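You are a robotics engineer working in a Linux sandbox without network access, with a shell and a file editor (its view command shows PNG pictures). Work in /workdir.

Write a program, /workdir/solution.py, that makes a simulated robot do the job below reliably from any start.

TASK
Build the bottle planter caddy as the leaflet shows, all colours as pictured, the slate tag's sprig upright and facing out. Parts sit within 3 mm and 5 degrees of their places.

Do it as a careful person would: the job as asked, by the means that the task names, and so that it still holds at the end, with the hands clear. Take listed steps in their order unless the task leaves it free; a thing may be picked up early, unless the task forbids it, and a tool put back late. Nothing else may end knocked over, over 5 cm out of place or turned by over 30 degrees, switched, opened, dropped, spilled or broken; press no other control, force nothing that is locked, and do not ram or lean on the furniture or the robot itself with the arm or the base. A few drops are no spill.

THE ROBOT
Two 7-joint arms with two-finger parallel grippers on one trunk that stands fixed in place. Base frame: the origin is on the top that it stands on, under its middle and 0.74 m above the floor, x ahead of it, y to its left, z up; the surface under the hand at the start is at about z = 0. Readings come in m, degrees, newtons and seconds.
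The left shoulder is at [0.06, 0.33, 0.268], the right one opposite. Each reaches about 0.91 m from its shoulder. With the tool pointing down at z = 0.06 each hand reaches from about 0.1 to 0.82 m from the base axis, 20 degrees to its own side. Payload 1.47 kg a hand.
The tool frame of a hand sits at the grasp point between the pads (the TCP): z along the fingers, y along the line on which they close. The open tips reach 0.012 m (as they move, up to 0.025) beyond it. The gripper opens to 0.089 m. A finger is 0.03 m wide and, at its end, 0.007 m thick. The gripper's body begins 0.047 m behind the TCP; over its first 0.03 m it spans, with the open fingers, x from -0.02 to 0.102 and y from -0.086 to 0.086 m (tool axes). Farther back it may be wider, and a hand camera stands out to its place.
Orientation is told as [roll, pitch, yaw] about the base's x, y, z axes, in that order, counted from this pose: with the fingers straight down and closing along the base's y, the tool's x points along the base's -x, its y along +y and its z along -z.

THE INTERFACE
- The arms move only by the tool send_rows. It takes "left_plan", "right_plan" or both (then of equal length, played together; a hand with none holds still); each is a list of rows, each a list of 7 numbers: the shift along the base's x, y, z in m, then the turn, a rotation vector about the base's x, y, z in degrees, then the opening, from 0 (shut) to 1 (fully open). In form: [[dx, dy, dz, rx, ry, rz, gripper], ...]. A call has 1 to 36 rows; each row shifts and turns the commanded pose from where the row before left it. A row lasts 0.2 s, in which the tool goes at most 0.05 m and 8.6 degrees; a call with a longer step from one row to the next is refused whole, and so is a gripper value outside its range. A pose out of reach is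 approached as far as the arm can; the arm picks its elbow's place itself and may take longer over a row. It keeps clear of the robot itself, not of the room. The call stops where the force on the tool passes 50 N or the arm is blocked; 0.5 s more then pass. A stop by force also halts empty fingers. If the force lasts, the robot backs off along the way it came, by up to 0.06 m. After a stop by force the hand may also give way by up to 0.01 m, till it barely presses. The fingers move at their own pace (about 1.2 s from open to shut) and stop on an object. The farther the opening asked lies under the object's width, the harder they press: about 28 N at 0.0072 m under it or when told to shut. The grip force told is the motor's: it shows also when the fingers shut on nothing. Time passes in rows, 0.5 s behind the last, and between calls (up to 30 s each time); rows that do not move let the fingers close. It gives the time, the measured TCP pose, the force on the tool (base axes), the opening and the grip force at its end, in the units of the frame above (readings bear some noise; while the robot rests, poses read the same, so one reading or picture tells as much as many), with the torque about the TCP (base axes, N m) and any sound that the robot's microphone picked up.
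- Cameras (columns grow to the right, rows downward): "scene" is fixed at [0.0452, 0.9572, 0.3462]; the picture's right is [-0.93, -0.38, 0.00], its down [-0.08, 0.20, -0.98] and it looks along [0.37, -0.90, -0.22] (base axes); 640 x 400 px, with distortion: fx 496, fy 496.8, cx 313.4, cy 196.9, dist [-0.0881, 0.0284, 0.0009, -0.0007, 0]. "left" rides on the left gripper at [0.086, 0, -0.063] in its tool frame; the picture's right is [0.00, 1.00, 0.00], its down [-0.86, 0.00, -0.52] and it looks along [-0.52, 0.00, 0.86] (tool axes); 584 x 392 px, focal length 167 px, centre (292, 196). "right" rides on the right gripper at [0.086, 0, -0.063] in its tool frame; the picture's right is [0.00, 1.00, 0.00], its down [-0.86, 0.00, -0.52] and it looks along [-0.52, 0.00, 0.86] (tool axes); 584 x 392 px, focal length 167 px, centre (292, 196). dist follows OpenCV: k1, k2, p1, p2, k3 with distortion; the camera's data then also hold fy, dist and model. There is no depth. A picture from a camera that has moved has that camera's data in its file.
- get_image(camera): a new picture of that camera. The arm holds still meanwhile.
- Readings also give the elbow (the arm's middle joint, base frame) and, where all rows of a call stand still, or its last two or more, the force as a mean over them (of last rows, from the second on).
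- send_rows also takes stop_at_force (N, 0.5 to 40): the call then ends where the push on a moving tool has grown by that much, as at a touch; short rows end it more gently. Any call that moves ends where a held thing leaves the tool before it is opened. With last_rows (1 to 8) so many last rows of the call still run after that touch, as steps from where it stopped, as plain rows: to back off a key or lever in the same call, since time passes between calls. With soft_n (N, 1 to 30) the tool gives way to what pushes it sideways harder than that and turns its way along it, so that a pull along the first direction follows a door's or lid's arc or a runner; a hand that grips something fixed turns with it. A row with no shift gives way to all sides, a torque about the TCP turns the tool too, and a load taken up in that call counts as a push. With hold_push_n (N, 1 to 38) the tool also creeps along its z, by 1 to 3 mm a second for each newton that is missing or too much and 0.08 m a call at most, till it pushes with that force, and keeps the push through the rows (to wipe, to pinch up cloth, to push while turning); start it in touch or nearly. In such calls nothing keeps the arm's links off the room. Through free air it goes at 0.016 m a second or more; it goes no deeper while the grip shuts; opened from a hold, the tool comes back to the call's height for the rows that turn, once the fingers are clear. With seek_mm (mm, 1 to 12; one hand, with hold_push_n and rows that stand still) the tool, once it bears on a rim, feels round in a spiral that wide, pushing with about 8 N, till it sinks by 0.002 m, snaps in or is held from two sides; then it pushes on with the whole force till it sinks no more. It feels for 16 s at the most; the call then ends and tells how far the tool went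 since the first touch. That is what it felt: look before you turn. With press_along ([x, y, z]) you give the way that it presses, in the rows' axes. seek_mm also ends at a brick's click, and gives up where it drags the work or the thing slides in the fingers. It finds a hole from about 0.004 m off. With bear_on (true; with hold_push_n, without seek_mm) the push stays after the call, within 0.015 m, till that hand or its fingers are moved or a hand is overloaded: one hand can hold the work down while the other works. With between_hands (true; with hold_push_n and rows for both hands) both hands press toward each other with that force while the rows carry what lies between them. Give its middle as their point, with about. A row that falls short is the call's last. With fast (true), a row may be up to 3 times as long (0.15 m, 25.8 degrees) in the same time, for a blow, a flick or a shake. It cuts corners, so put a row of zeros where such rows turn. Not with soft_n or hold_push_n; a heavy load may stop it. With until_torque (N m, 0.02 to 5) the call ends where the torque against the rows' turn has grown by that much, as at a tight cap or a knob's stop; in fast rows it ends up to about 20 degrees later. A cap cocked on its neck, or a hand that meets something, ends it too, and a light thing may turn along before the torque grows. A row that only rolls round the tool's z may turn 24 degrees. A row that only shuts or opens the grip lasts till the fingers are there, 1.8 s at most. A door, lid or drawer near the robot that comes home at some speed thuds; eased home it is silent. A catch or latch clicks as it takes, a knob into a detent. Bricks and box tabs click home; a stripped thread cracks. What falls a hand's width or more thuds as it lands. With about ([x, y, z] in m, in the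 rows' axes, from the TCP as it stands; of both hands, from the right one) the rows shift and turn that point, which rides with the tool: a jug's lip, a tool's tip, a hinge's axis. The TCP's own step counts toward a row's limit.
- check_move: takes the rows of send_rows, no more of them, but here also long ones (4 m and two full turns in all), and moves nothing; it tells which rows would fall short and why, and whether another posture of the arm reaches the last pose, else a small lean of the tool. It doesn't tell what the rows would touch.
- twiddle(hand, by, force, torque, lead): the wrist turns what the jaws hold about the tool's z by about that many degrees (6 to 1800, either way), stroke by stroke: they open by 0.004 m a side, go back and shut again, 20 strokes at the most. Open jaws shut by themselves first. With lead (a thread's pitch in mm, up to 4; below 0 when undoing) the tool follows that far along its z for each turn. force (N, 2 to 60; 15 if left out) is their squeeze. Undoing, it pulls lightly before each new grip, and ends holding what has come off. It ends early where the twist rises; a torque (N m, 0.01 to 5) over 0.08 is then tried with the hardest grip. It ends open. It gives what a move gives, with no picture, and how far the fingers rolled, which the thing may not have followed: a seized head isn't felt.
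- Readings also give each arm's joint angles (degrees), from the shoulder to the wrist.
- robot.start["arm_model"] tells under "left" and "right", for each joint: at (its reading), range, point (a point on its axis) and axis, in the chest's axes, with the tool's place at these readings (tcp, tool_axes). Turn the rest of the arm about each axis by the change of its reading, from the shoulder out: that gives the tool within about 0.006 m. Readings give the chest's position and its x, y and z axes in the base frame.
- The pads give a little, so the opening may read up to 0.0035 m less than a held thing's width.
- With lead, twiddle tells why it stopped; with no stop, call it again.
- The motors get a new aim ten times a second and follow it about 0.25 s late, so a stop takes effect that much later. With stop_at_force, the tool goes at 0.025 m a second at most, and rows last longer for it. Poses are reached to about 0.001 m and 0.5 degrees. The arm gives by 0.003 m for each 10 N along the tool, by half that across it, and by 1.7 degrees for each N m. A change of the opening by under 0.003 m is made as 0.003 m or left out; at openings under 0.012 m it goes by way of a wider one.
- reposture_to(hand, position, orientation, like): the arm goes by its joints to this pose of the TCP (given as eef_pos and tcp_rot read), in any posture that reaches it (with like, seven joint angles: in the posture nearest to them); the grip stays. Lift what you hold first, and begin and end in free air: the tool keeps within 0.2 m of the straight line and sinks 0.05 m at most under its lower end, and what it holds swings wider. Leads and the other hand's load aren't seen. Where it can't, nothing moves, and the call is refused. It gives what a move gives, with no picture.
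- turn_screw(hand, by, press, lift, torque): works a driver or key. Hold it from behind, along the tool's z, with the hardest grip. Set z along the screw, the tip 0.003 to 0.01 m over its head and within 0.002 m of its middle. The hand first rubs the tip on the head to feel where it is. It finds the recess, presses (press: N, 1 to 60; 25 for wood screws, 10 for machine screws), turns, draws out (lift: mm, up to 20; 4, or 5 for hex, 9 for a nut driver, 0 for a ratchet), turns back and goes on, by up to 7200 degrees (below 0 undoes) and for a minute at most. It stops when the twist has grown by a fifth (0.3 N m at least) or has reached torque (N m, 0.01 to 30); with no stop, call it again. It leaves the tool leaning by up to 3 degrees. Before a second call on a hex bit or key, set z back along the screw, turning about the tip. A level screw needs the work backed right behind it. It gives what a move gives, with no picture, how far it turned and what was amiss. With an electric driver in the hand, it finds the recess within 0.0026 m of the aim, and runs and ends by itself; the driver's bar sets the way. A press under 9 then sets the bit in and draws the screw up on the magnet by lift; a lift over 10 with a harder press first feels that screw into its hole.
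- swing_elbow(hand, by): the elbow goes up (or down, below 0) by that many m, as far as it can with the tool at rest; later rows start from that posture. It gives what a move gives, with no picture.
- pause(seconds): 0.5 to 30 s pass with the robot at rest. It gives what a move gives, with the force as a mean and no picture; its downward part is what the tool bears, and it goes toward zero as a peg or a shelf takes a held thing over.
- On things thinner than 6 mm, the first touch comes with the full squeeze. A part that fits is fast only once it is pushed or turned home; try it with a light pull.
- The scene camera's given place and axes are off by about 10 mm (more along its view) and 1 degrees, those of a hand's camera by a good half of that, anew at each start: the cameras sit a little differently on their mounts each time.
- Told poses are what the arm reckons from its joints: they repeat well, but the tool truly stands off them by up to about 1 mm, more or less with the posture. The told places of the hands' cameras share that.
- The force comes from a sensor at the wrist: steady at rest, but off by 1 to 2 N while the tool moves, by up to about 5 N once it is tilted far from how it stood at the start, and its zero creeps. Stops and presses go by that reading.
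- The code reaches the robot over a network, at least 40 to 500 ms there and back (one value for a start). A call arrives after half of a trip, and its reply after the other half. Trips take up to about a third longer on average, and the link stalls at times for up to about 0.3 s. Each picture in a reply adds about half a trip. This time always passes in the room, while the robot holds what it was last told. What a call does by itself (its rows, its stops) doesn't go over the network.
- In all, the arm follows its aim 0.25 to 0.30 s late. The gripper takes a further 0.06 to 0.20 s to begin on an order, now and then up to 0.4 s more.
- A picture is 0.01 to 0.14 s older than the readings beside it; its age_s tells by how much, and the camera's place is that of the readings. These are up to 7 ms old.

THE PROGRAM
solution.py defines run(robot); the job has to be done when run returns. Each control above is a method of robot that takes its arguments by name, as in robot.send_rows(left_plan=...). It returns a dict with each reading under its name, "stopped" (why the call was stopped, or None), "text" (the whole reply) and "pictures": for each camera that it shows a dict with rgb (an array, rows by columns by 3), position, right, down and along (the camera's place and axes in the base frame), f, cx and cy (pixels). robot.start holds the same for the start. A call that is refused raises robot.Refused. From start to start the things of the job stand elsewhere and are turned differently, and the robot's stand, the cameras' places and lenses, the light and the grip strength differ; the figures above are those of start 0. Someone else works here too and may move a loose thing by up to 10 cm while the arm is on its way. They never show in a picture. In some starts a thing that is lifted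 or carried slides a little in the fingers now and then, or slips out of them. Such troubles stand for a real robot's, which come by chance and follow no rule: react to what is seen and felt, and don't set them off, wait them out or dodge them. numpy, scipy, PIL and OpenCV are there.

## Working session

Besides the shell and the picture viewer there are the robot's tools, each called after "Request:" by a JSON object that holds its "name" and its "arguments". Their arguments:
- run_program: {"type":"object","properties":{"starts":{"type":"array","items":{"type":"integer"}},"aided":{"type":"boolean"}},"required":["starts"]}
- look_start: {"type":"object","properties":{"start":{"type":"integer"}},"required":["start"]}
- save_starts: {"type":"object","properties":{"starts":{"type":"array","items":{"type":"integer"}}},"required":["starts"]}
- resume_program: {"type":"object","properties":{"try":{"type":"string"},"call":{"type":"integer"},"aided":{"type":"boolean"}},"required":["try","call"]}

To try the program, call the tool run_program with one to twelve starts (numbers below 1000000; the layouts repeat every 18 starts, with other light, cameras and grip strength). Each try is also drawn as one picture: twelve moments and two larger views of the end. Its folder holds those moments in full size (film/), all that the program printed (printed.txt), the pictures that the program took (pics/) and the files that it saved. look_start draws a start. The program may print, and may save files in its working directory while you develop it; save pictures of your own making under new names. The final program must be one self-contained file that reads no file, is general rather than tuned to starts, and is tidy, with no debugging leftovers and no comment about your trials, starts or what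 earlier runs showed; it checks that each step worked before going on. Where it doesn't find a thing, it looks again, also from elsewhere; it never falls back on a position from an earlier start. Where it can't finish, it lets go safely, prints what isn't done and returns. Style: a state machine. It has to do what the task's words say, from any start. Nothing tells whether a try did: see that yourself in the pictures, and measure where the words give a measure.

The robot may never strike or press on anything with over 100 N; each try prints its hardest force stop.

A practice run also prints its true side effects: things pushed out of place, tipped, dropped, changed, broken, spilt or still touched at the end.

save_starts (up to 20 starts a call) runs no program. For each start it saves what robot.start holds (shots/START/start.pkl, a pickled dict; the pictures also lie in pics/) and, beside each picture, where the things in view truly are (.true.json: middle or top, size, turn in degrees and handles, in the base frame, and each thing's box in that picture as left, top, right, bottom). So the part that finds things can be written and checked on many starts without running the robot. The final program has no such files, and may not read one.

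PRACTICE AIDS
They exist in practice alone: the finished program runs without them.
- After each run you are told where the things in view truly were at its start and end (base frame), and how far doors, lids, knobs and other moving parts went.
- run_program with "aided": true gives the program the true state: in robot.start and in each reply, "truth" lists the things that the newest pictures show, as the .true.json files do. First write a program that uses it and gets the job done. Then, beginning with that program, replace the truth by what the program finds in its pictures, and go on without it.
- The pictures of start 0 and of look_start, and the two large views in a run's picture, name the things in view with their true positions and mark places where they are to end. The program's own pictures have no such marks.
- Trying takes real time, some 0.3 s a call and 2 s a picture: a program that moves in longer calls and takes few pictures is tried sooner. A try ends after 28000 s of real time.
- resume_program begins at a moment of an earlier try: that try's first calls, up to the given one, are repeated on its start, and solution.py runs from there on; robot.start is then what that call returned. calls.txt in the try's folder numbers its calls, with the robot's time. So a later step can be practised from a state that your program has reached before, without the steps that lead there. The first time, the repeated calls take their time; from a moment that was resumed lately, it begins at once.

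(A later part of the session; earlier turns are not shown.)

```bash
cd /workdir; cat kin.py | head -40; awk '/\[plan\] green cup/,/\[plan\] slate/' runs/012_start4/log.txt | grep -E 'option|n[0-9]+ d' | grep -v ' n[12] d' | sed -E 's/ d\[.*-> / /; s/w[0-9.]+ F\[[^]]*\]//; s/stopped.*//; s/  +/ /g' | awk '/option/ || NR%3==0' | head -44
```

```text
import numpy as np
from scipy.spatial.transform import Rotation as Rot
R0=np.diag([-1.,1,-1])
def rot(r,p,y): return Rot.from_euler('xyz',[r,p,y],degrees=True).as_matrix()@R0
def skew(a): return np.array([[0,-a[2],a[1]],[a[2],0,-a[0]],[-a[1],a[0],0]])
class Kin:
    def __init__(s,start,h):
        m=start['arm_model'][h]; c=np.array(start['chest position'])
        s.q0=np.radians(m['at']); s.lim=np.radians(m['range']); s.pt=np.array(m['point'])+c
        s.ax=np.array(m['axis']); s.ax/=np.linalg.norm(s.ax,axis=1)[:,None]
        s.tcp=np.array(m['tcp'])+c; s.R=np.array(m['tool_axes']).T
        s.K=np.array([skew(a) for a in s.ax]); s.K2=s.K@s.K
    def fk(s,q):
        d=q-s.q0; Rs=np.eye(3)+np.sin(d)[:,None,None]*s.K+(1-np.cos(d))[:,None,None]*s.K2
        R=np.eye(3);t=np.zeros(3);P=np.zeros((7,3));A=np.zeros((7,3))
        for i in range(7):
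            P[i]=R@s.pt[i]+t;A[i]=R@s.ax[i]
            R=R@Rs[i];t=P[i]-R@s.pt[i]
        return R@s.tcp+t,R@s.R,P,A
 option left 0.3 open 0.07 [[505.0, 51.0, 62.0, 49.0, -7.0, 7.0], [232.0, 39.0, 77.0, 48.0, -7.0, 7.0]]
 #89 t128 l n3 p[379.3 720.7 104.8] j[ 74 -34 -120 110 -25 59 -114] 
 #95 t140 l n10 p[240. 475.4 162.5] j[ 0 -52 -41 159 -25 71 -111] 
 #106 t157 l n7 p[240.4 475.8 137.7] j[ 0 -49 -44 162 -27 66 -112] 
 option left 0.7 open 0.07 [[674.0, 58.0, 64.0, 112.0, -9.0, -4.0], [220.0, 57.0, 77.0, 60.0, -9.0, 5.0]]
 #112 t166 l n3 p[412.1 904.8 103.6] j[-31 57 -51 70 54 72 -95] 
 #121 t181 l n16 p[180.5 513.6 163.2] j[ 75 54 -143 161 35 79 -157] 
 #130 t196 l n7 p[180.5 514.1 137.6] j[ 75 52 -140 164 37 74 -158] 
 option left 0.3 open 0.07 [[384.0, 79.0, 62.0, 61.0, -9.0, 5.0], [231.0, 74.0, 78.0, 52.0, -8.0, 6.0]]
 #136 t204 l n3 p[132.5 707.9 104.4] j[ 38 2 -121 139 13 47 -132] 
 #146 t218 l n6 p[122.4 553.4 163.2] j[ 60 48 -144 159 32 75 -161] 
 #158 t236 l n7 p[122.4 552.5 138.7] j[ 59 47 -141 162 35 71 -162] 
 option left 2.0 open 0.07 [[679.0, 49.0, 81.0, 51.0, 0.0, -0.0], [230.0, 39.0, 111.0, 58.0, 0.0, -0.0]]
 #164 t243 l n3 p[503. 845.5 111.6] j[ 106 -58 -133 60 -39 74 -112] 
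 #175 t261 l n16 p[240.2 473.9 200.2] j[ 97 62 -144 159 31 79 -153] 
 #189 t283 l n6 p[240.3 473.4 162.8] j[ 98 61 -140 164 35 73 -154] 
 option left 1.9 open 0.07 [[503.0, 71.0, 79.0, 69.0, -0.0, 0.0], [219.0, 56.0, 111.0, 70.0, 0.0, -0.0]]
 #196 t292 l n8 p[223.3 805.5 79.1] j[ 58 -29 -126 118 -32 47 -88] 
 #209 t314 l n36 p[182.3 512.7 114.2] j[ 82 60 -133 170 43 66 -143] 
 option left 1.7 open 0.07 [[640.0, 65.0, 79.0, 75.0, 0.0, -0.0], [230.0, 74.0, 111.0, 73.0, -0.0, -0.0]]
 #226 t337 l n11 p[328.6 910.2 180.1] j[ -32 47 -53 72 37 77 -123] 
 #240 t360 l n5 p[124.1 551.4 110.6] j[ 66 55 -133 170 42 61 -139] 
 option left 1.6 open 0.066 [[504.0, -20.0, 62.0, 90.0, -0.0, 0.0], [231.0, 39.0, 140.0, 88.0, 0.0, -0.0]]
 #247 t370 l n17 p[531.8 154.7 203.9] j[ 90 50 -92 107 50 81 -124] 
 #251 t376 l n10 p[533.5 153.3 61.7] j[ 85 58 -77 114 63 66 -129] 
 #268 t401 l n26 p[239.6 473.5 142.6] j[ 92 64 -132 165 43 75 -129] 
 option left 2.9 open 0.066 [[190.0, 0.0, 61.0, 170.0, 2.0, 10.0], [221.0, 56.0, 140.0, 121.0, 9.0, 5.0]]
 #274 t408 l n7 p[250. 330.8 190.5] j[ 97 100 -129 153 46 118 -75] 
 option left 6.3 open 0.066 [[188.0, 1.0, 60.0, 89.0, -20.0, 1.0], [219.0, 57.0, 139.0, 89.0, -20.0, 0.0]]
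 #327 t472 l n3 p[248.8 335.5 106.2] j[ 106 70 -127 171 58 94 -156] 
 #333 t482 l n3 p[247.7 335. 227.4] j[ 102 71 -147 155 40 110 -152] 
 #347 t502 l n6 p[179.1 513.7 195.1] j[ 67 56 -150 159 38 88 -137] 
 option left 3.6 open 0.066 [[199.0, -44.0, 60.0, 64.0, -9.0, 4.0], [231.0, 74.0, 140.0, 62.0, -9.0, 5.0]]
 #384 t551 l n3 p[202.3 191.9 114.4] j[ 158 75 -123 167 55 93 -171] 
 #391 t561 l n10 p[202.7 191.4 161.3] j[ 156 76 -132 162 47 98 -170] 
 #404 t582 l n27 p[122.9 552.6 140.9] j[ 75 43 -156 164 25 65 -143] 
```

```bash
cd /workdir; ls; ls dev; wc -l dev/p*.py
```

```text
dev
e1.py
e2.py
e3.py
e4.py
explib.py
geo.py
kin.py
lay.py
m1.py
m2.py
m3.py
pics
runs
shots
showlog.py
solution.py
start0
tmp
tools_mont.py
ba.py
build.py
colstat.py
colstat2.py
colstat3.py
crops.py
debug.py
exp.py
final.py
lay2.py
lib.py
mkcal.py
p1_geometry.py
p2_kit.py
p3_vision.py
p4_scene.py
p5_arm.py
p6_plan.py
p7_job.py
showlog.py
showsurvey.py
survey_exp.py
t1.py
t10.py
t11.py
t12.py
t2.py
t3.py
t4.py
t5.py
t6.py
t7.py
t8.py
t9.py
timeline.py
x1.py
  197 dev/p1_geometry.py
  131 dev/p2_kit.py
  445 dev/p3_vision.py
   54 dev/p4_scene.py
  131 dev/p5_arm.py
  106 dev/p6_plan.py
  419 dev/p7_job.py
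 1483 total
```

```bash
cd /workdir/dev; cat p1_geometry.py p2_kit.py
```

```text
"""Builds the bottle planter caddy with two arms, guided by the hand cameras.

The job is a state machine (class Job).  It surveys the table, then takes the leaflet's steps
in order; each part is planned for, looked at, gripped, carried, seated and checked.
Lengths are in metres and angles in degrees.  A pose is a 4 x 4 matrix in the robot's base frame.
"""
import copy
import functools
import itertools
import re

import cv2
import numpy as np
from scipy import ndimage
from scipy.optimize import least_squares
from scipy.spatial.transform import Rotation, Slerp

MM = 0.001
UP = np.array([0.0, 0.0, 1.0])


# ---------------------------------------------------------------------------------- poses

def pose(rotation=np.eye(3), place=(0, 0, 0)):
    result = np.eye(4)
    result[:3, :3], result[:3, 3] = rotation, place
    return result


def stack(rotations, places):
    result = np.tile(np.eye(4), (len(places), 1, 1))
    result[:, :3, :3], result[:, :3, 3] = rotations.as_matrix(), places
    return result


def shift(x, y, z):
    return pose(place=(x, y, z))


def lifted(frame, height):
    return shift(0, 0, height) @ frame


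def turn(axes, degrees):
    return pose(Rotation.from_euler(axes, degrees, degrees=True).as_matrix())


def nudge(step):
    """The pose for a shift and a rotation vector (radians)."""
    return pose(Rotation.from_rotvec(step[3:]).as_matrix(), step[:3])


def difference(start, end):
    """The shift and the rotation vector (radians) from one pose to another, in base axes."""
    return np.r_[end[:3, 3] - start[:3, 3], Rotation.from_matrix(end[:3, :3] @ start[:3, :3].T).as_rotvec()]


def apply(frame, points):
    return points @ np.swapaxes(frame[..., :3, :3], -1, -2) + frame[..., None, :3, 3]


def unit(vectors):
    return vectors / np.maximum(np.linalg.norm(vectors, axis=-1, keepdims=True), 1e-12)


def angle_between(a, b):
    return np.degrees(np.arccos(np.clip(np.sum(unit(a) * unit(b), -1), -1, 1)))


inverse = np.linalg.inv
TOOL_DOWN = turn('y', 180)


# --------------------------------------------------------------------------------- solids

def line(start, end, pitch=4 * MM):
    """Samples of a straight edge: rows of a point and its tangent."""
    start, end = np.asarray(start, float), np.asarray(end, float)
    count = int(np.clip(np.linalg.norm(end - start) / pitch, 2, 30))
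    along = (np.arange(count)[:, None] + 1) / (count + 1)
    return np.c_[start + along * (end - start), np.tile(unit(end - start), (count, 1))]


def circle(x, y, z, radius, count=36):
    angle = np.arange(count) * 2 * np.pi / count
    cos, sin = np.cos(angle), np.sin(angle)
    return np.c_[x + radius * cos, y + radius * sin, z + 0 * cos, -sin, cos, 0 * cos]


def rectangle(x, y, z, length, width):
    corners = [(x + i * length / 2, y + j * width / 2, z) for i, j in ((1, 1), (-1, 1), (-1, -1), (1, -1))]
    return np.vstack([line(corners[i - 1], corners[i]) for i in range(4)])


class Box:
    """A block between two corners, given in millimetres."""

    def __init__(self, corner, opposite):
        self.low, self.high = np.sort([corner, opposite], axis=0) * MM
        self.corners = np.array(list(itertools.product(*zip(self.low, self.high))))

    def distance(self, points):
        beyond = np.maximum(self.low - points, points - self.high)
        return np.linalg.norm(np.maximum(beyond, 0), axis=-1) + np.minimum(beyond.max(-1), 0)

    def skin(self, pitch):
        steps = [np.linspace(a, b, int((b - a) / pitch) + 2) for a, b in zip(self.low, self.high)]
        points = np.array(list(itertools.product(*steps)))
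        return points[self.distance(points) > -1e-6]

    def edges(self):
        return np.vstack([line(a, b) for a, b in itertools.combinations(self.corners, 2) if np.sum(a != b) == 1])

    def limbs(self, eye):
        return np.zeros((0, 6))


class Cone:
    """A cylinder or truncated cone round the z axis, given in millimetres."""

    def __init__(self, bottom, bottom_radius, top, top_radius):
        self.z, self.radius = np.array([bottom, top]) * MM, np.array([bottom_radius, top_radius]) * MM
        self.slope = (top_radius - bottom_radius) / (top - bottom)
        self.corners = np.vstack([circle(0, 0, z, r, 24)[:, :3] for z, r in zip(self.z, self.radius)])

    def radius_at(self, z):
        return self.radius[0] + self.slope * (z - self.z[0])

    def distance(self, points):
        z = points[..., 2]
        side = (np.hypot(points[..., 0], points[..., 1]) - self.radius_at(z)) / np.hypot(1, self.slope)
        end = np.maximum(self.z[0] - z, z - self.z[1])
        return np.where(np.minimum(side, end) > 0, np.hypot(side, end), np.maximum(side, end))

    def skin(self, pitch):
        levels = np.linspace(*self.z, int(np.ptp(self.z) / pitch) + 2)
        return np.vstack([circle(0, 0, z, self.radius_at(z), 12)[:, :3] for z in levels])

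    def limbs(self, eye):
        """The two lines along which the side turns away from the eye."""
        ratio = self.radius_at(eye[2]) / max(np.hypot(eye[0], eye[1]), 1e-6)
        if abs(ratio) > 0.9:
            return np.zeros((0, 6))
        angles = np.arctan2(eye[1], eye[0]) + np.array([-1, 1]) * np.arccos(ratio)
        return np.vstack([line(*[(r * np.cos(a), r * np.sin(a), z) for z, r in zip(self.z, self.radius)])
                          for a in angles])


class Shape:
    """A rigid body: convex solids, and the sharp edges that a camera can see on it."""

    def __init__(self, solids, edges=(np.zeros((0, 6)),), pitch=12 * MM):
        self.solids, self.edges = solids, np.vstack(edges)
        self.corners = np.vstack([solid.corners for solid in solids])
        self.skin = np.vstack([solid.skin(pitch) for solid in solids])
        self.middle = (self.corners.min(0) + self.corners.max(0)) / 2
        self.size = np.linalg.norm(self.corners - self.middle, axis=1).max()

    def distance(self, points):
        return np.min([solid.distance(points) for solid in self.solids], axis=0)

    def outline(self, eye):
        """The edge samples that the body itself does not hide from the eye."""
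        samples = np.vstack([self.edges] + [solid.limbs(eye) for solid in self.solids])
        steps = np.array([2, 4, 7, 11, 16, 22, 30, 40, 52])[:, None, None] * MM
        depth = self.distance(samples[:, :3] + steps * unit(eye - samples[:, :3])).min(0)
        return samples[depth > -0.2 * MM]


# ---------------------------------------------------------------------------- the gripper

FULL_OPENING = 89 * MM
FINGER_HALF_WIDTH = 15 * MM
HAND_BODY = [Box((-24, -53, -47), (30, 53, -77)), Box((-37, -53, -77), (37, 53, -150)),
             Box((75, -16, -62), (113, 16, -99)), Box((37, -16, -95), (100, 16, -135)),
             Box((-42, -42, -150), (42, 42, -230))]
BODY_SKIN = np.vstack([solid.skin(pitch * MM) for solid, pitch in zip(HAND_BODY, (12, 16, 12, 16, 25))])


def tip_reach(width):
    """How far the fingertips stand beyond the TCP at this opening."""
    return np.interp(width, np.array([0, 30, 54, 66, 78, 89]) * MM, np.array([25, 24.5, 22, 20, 16.5, 12]) * MM)


def fingers(width):
    """The solids of both fingers with their links, in the tool frame."""
    pad, tip = width / 2 / MM, tip_reach(width) / MM
    pieces = ((15, 0, 8, 0, 12), (15, 0, 12, 12, 40), (16, 0, 20, 40, 50), (16, 0, 29, 50, 62), (9, 8, 46, 56, 90))
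    return [Box((-half, side * (pad + inner), tip - low), (half, side * (pad + outer), tip - high))
            for side in (1, -1) for half, inner, outer, low, high in pieces]


@functools.lru_cache(maxsize=None)
def hand_skin(width):
    return np.vstack([BODY_SKIN] + [solid.skin(9 * MM) for solid in fingers(width)])


# -------------------------------------------------------------------------------- the kit
# Each part has its origin in the middle of its foot, with z up as it stands in the caddy.

BASE_TOP, BASE_FLOOR = 34 * MM, 14 * MM
POCKETS = [(x * MM, 8 * MM) for x in (-70, 0, 70)]
MORTISES = [(x * MM, 0.0) for x in (-122, 122)]
TAG_SLOT = (0.0, -39 * MM)
RACK_FLOOR = 12 * MM
NECK_ABOVE_CUP, PLANT_ABOVE_NECK, BOARD_SHOULDER = 17.5 * MM, 48.5 * MM, 185 * MM

# A colour: a path in the plane of log(red / green) and log(blue / green), the path's half width,
# and the range of log brightness against the table.
COLOURS = {
    'green glass': ([(-0.6, -0.46), (-1.6, -1.38)], 0.18, (-2.6, 0.6)),
    'amber glass': ([(0.75, -0.55), (0.97, -0.98), (1.35, -0.45), (0.9, -0.42)], 0.17, (-2.0, 1.0)),
    'blue glass': ([(-0.2, 0.62), (-0.5, 1.3)], 0.18, (-2.4, 1.0)),
    'green plant': ([(-0.3, -0.5), (-0.6, -1.15)], 0.17, (-5.0, -1.6)),
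    'purple plant': ([(0.45, 0.4), (0.9, 0.9)], 0.2, (-5.0, -1.6)),
    'yellow plant': ([(0.33, -0.75), (0.4, -1.35)], 0.16, (-4.2, -0.9)),
    'light wood': ([(0.23, -0.1), (0.35, -0.38)], 0.09, (-1.3, 0.7)),
    'wood': ([(0.26, -0.17), (0.72, -0.78)], 0.1, (-2.9, 0.5)),
    'walnut': ([(0.1, 0.23), (0.33, -0.04), (0.5, -0.2)], 0.075, (-2.6, -0.1)),
    'slate': ([(-0.04, 0.24), (0.1, -0.1)], 0.12, (-4.5, -1.1)),
}


class Hold:
    """Where the pads may take a part: their middle and the part's width there (mm), the tool's yaw
    and roll, the angles by which it may lean about the line on which the pads close, and a cost."""

    def __init__(self, middle, width, yaw=0, roll=0, leans=range(-50, 51, 10), cost=0.0):
        self.frame = shift(*np.multiply(middle, MM)) @ turn('xz', (roll, yaw))
        self.width, self.leans, self.cost = width * MM, leans, cost


class Kind:
    """What the parts of one kind share.

    rests: the stable poses (a tilt and the level it stands on), before any turn about the vertical.
    twins: the turns that leave the part looking the same.
    depth: how far it sinks into its seat.
    """

    def __init__(self, name, shape, rests, twins, holds, depth=BASE_TOP - BASE_FLOOR):
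        self.name, self.shape, self.twins, self.holds, self.depth = name, shape, np.array(twins), holds, depth
        self.rests = [self.resting(turn('xy', tilt), level) for tilt, level in rests]
        self.round = len(twins) > 4

    def resting(self, tilt, level):
        return shift(0, 0, level - apply(tilt, self.shape.corners)[:, 2].min()) @ tilt


def block_shape(boxes, marks=()):
    return Shape(boxes, [box.edges() for box in boxes] + list(marks))


def rim(height):
    return [circle(0, 0, height * MM, 27 * MM), circle(0, 0, height * MM, 24 * MM)]


NO_TURN = [np.eye(4)]
HALF_TURN = [np.eye(4), turn('z', 180)]
ANY_TURN = [turn('z', angle) for angle in range(0, 360, 10)]
STANDING, IN_RACK = ((0, 0), 0), ((0, 0), RACK_FLOOR)

BASE = Kind('base',
            Shape([Box((-140, -52, 0), (140, 52, 34))],
                  [rectangle(0, 0, BASE_TOP, 280 * MM, 104 * MM), rectangle(*TAG_SLOT, BASE_TOP, 61.2 * MM, 5.8 * MM)]
                  + [circle(*at, BASE_TOP, 27.75 * MM) for at in POCKETS]
                  + [rectangle(*at, BASE_TOP, 12.6 * MM, 44.6 * MM) for at in MORTISES]),
            [STANDING], NO_TURN,
            [Hold((x, 8, 29), 23, yaw, leans=[0]) for x in (-35, 35) for yaw in (-90, 90)])
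CUP = Kind('cup',
           Shape([Cone(0, 27, 70, 27)], rim(70) + [circle(0, 0, 0, 27 * MM)]),
           [STANDING, ((0, 90), 0)], ANY_TURN, [Hold((0, 0, 52), 54)])
NECK = Kind('neck',
            Shape([Cone(0, 11, 30, 11), Cone(30, 11, 55, 27), Cone(55, 27, 80, 27)], rim(80) + [circle(0, 0, 0, 11 * MM, 12)]),
            [STANDING, IN_RACK, ((0, 73.8), 0)], ANY_TURN, [Hold((0, 0, 68), 54)], depth=70 * MM - NECK_ABOVE_CUP)
PLANT = Kind('succulent',
             Shape([Cone(0, 19, 36, 20.5), Cone(36, 23, 48, 23), Cone(48, 23, 60, 12)],
                   [circle(0, 0, 0, 19 * MM), circle(0, 0, 46 * MM, 23 * MM)]),
             [STANDING, ((0, 80), 0)], ANY_TURN, [Hold((0, 0, 48), 50)], depth=80 * MM - PLANT_ABOVE_NECK)
TAG = Kind('tag',
           block_shape([Box((-30, -2.5, 0), (30, 2.5, 50))]),
           [IN_RACK, ((90, 0), 0)], NO_TURN,
           [Hold((0, y, 43), 60, 90, leans=range(-35, 1, 5), cost=-y / 20) for y in (0, -4, -8)])
BOARD = Kind('end board',
             block_shape([Box((-6, -22, 0), (6, 22, 185)), Box((-6, -8, 185), (6, 8, 205))]),
             [IN_RACK, ((0, 90), 0)], HALF_TURN,
             [Hold((0, 0, 160), 12, 90, leans=range(-20, 21, 10)), Hold((0, 0, 165), 44, cost=0.5)])
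HANDLE = Kind('handle',
              block_shape([Box((-140, -16, 0), (140, 16, 14))], [rectangle(*at, 14 * MM, 12.8 * MM, 16.8 * MM) for at in MORTISES]),
              [IN_RACK, STANDING], HALF_TURN,
              [Hold((x, 0, 14), 32, leans=[0], cost=abs(x + 35) / 30) for x in (-20, -35, -50)]
              + [Hold((x, 0, 9), 34, roll=roll, leans=[0], cost=2) for x in (-20, -35, -50) for roll in (-12, 12)])


class Part:
    """One part of the kit: where it is (None while unknown) and its seat in the base's frame."""

    def __init__(self, name, kind, colour, seat=None):
        self.name, self.kind, self.colour, self.seat = name, kind, colour, seat
        self.shape = kind.shape
        self.pose = self.last_seen = None
        self.merit, self.tries, self.seated, self.facing_known = 0.0, 0, False, False

    def middle(self):
        return apply(self.pose, self.shape.middle[None])[0]

    def top(self):
        return apply(self.pose, self.shape.corners)[:, 2].max()

    def lose(self):
        self.last_seen, self.pose, self.seated = self.pose, None, False


def leaflet_parts():
    """The parts in the leaflet's order.  Colours run from left to right as seen from the tag."""
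    glasses, plants = ('green', 'amber', 'blue'), ('green', 'purple', 'yellow')
    neck_level = BASE_FLOOR + NECK_ABOVE_CUP
    rows = ((CUP, glasses, 'glass', BASE_FLOOR), (NECK, glasses, 'glass', neck_level),
            (PLANT, plants, 'plant', neck_level + PLANT_ABOVE_NECK))
    parts = [Part('base', BASE, 'light wood')]
    for kind, hues, stuff, level in rows:
        parts += [Part(f'{hue} {kind.name}', kind, f'{hue} {stuff}', shift(*at, level)) for hue, at in zip(hues, POCKETS)]
    parts.append(Part('slate tag', TAG, 'slate', shift(*TAG_SLOT, BASE_FLOOR)))
    parts += [Part(f'{side} end board', BOARD, 'wood', shift(*at, BASE_FLOOR)) for side, at in zip(('left', 'right'), MORTISES)]
    parts.append(Part('handle', HANDLE, 'walnut', shift(0, 0, BASE_FLOOR + BOARD_SHOULDER)))
    return parts
```

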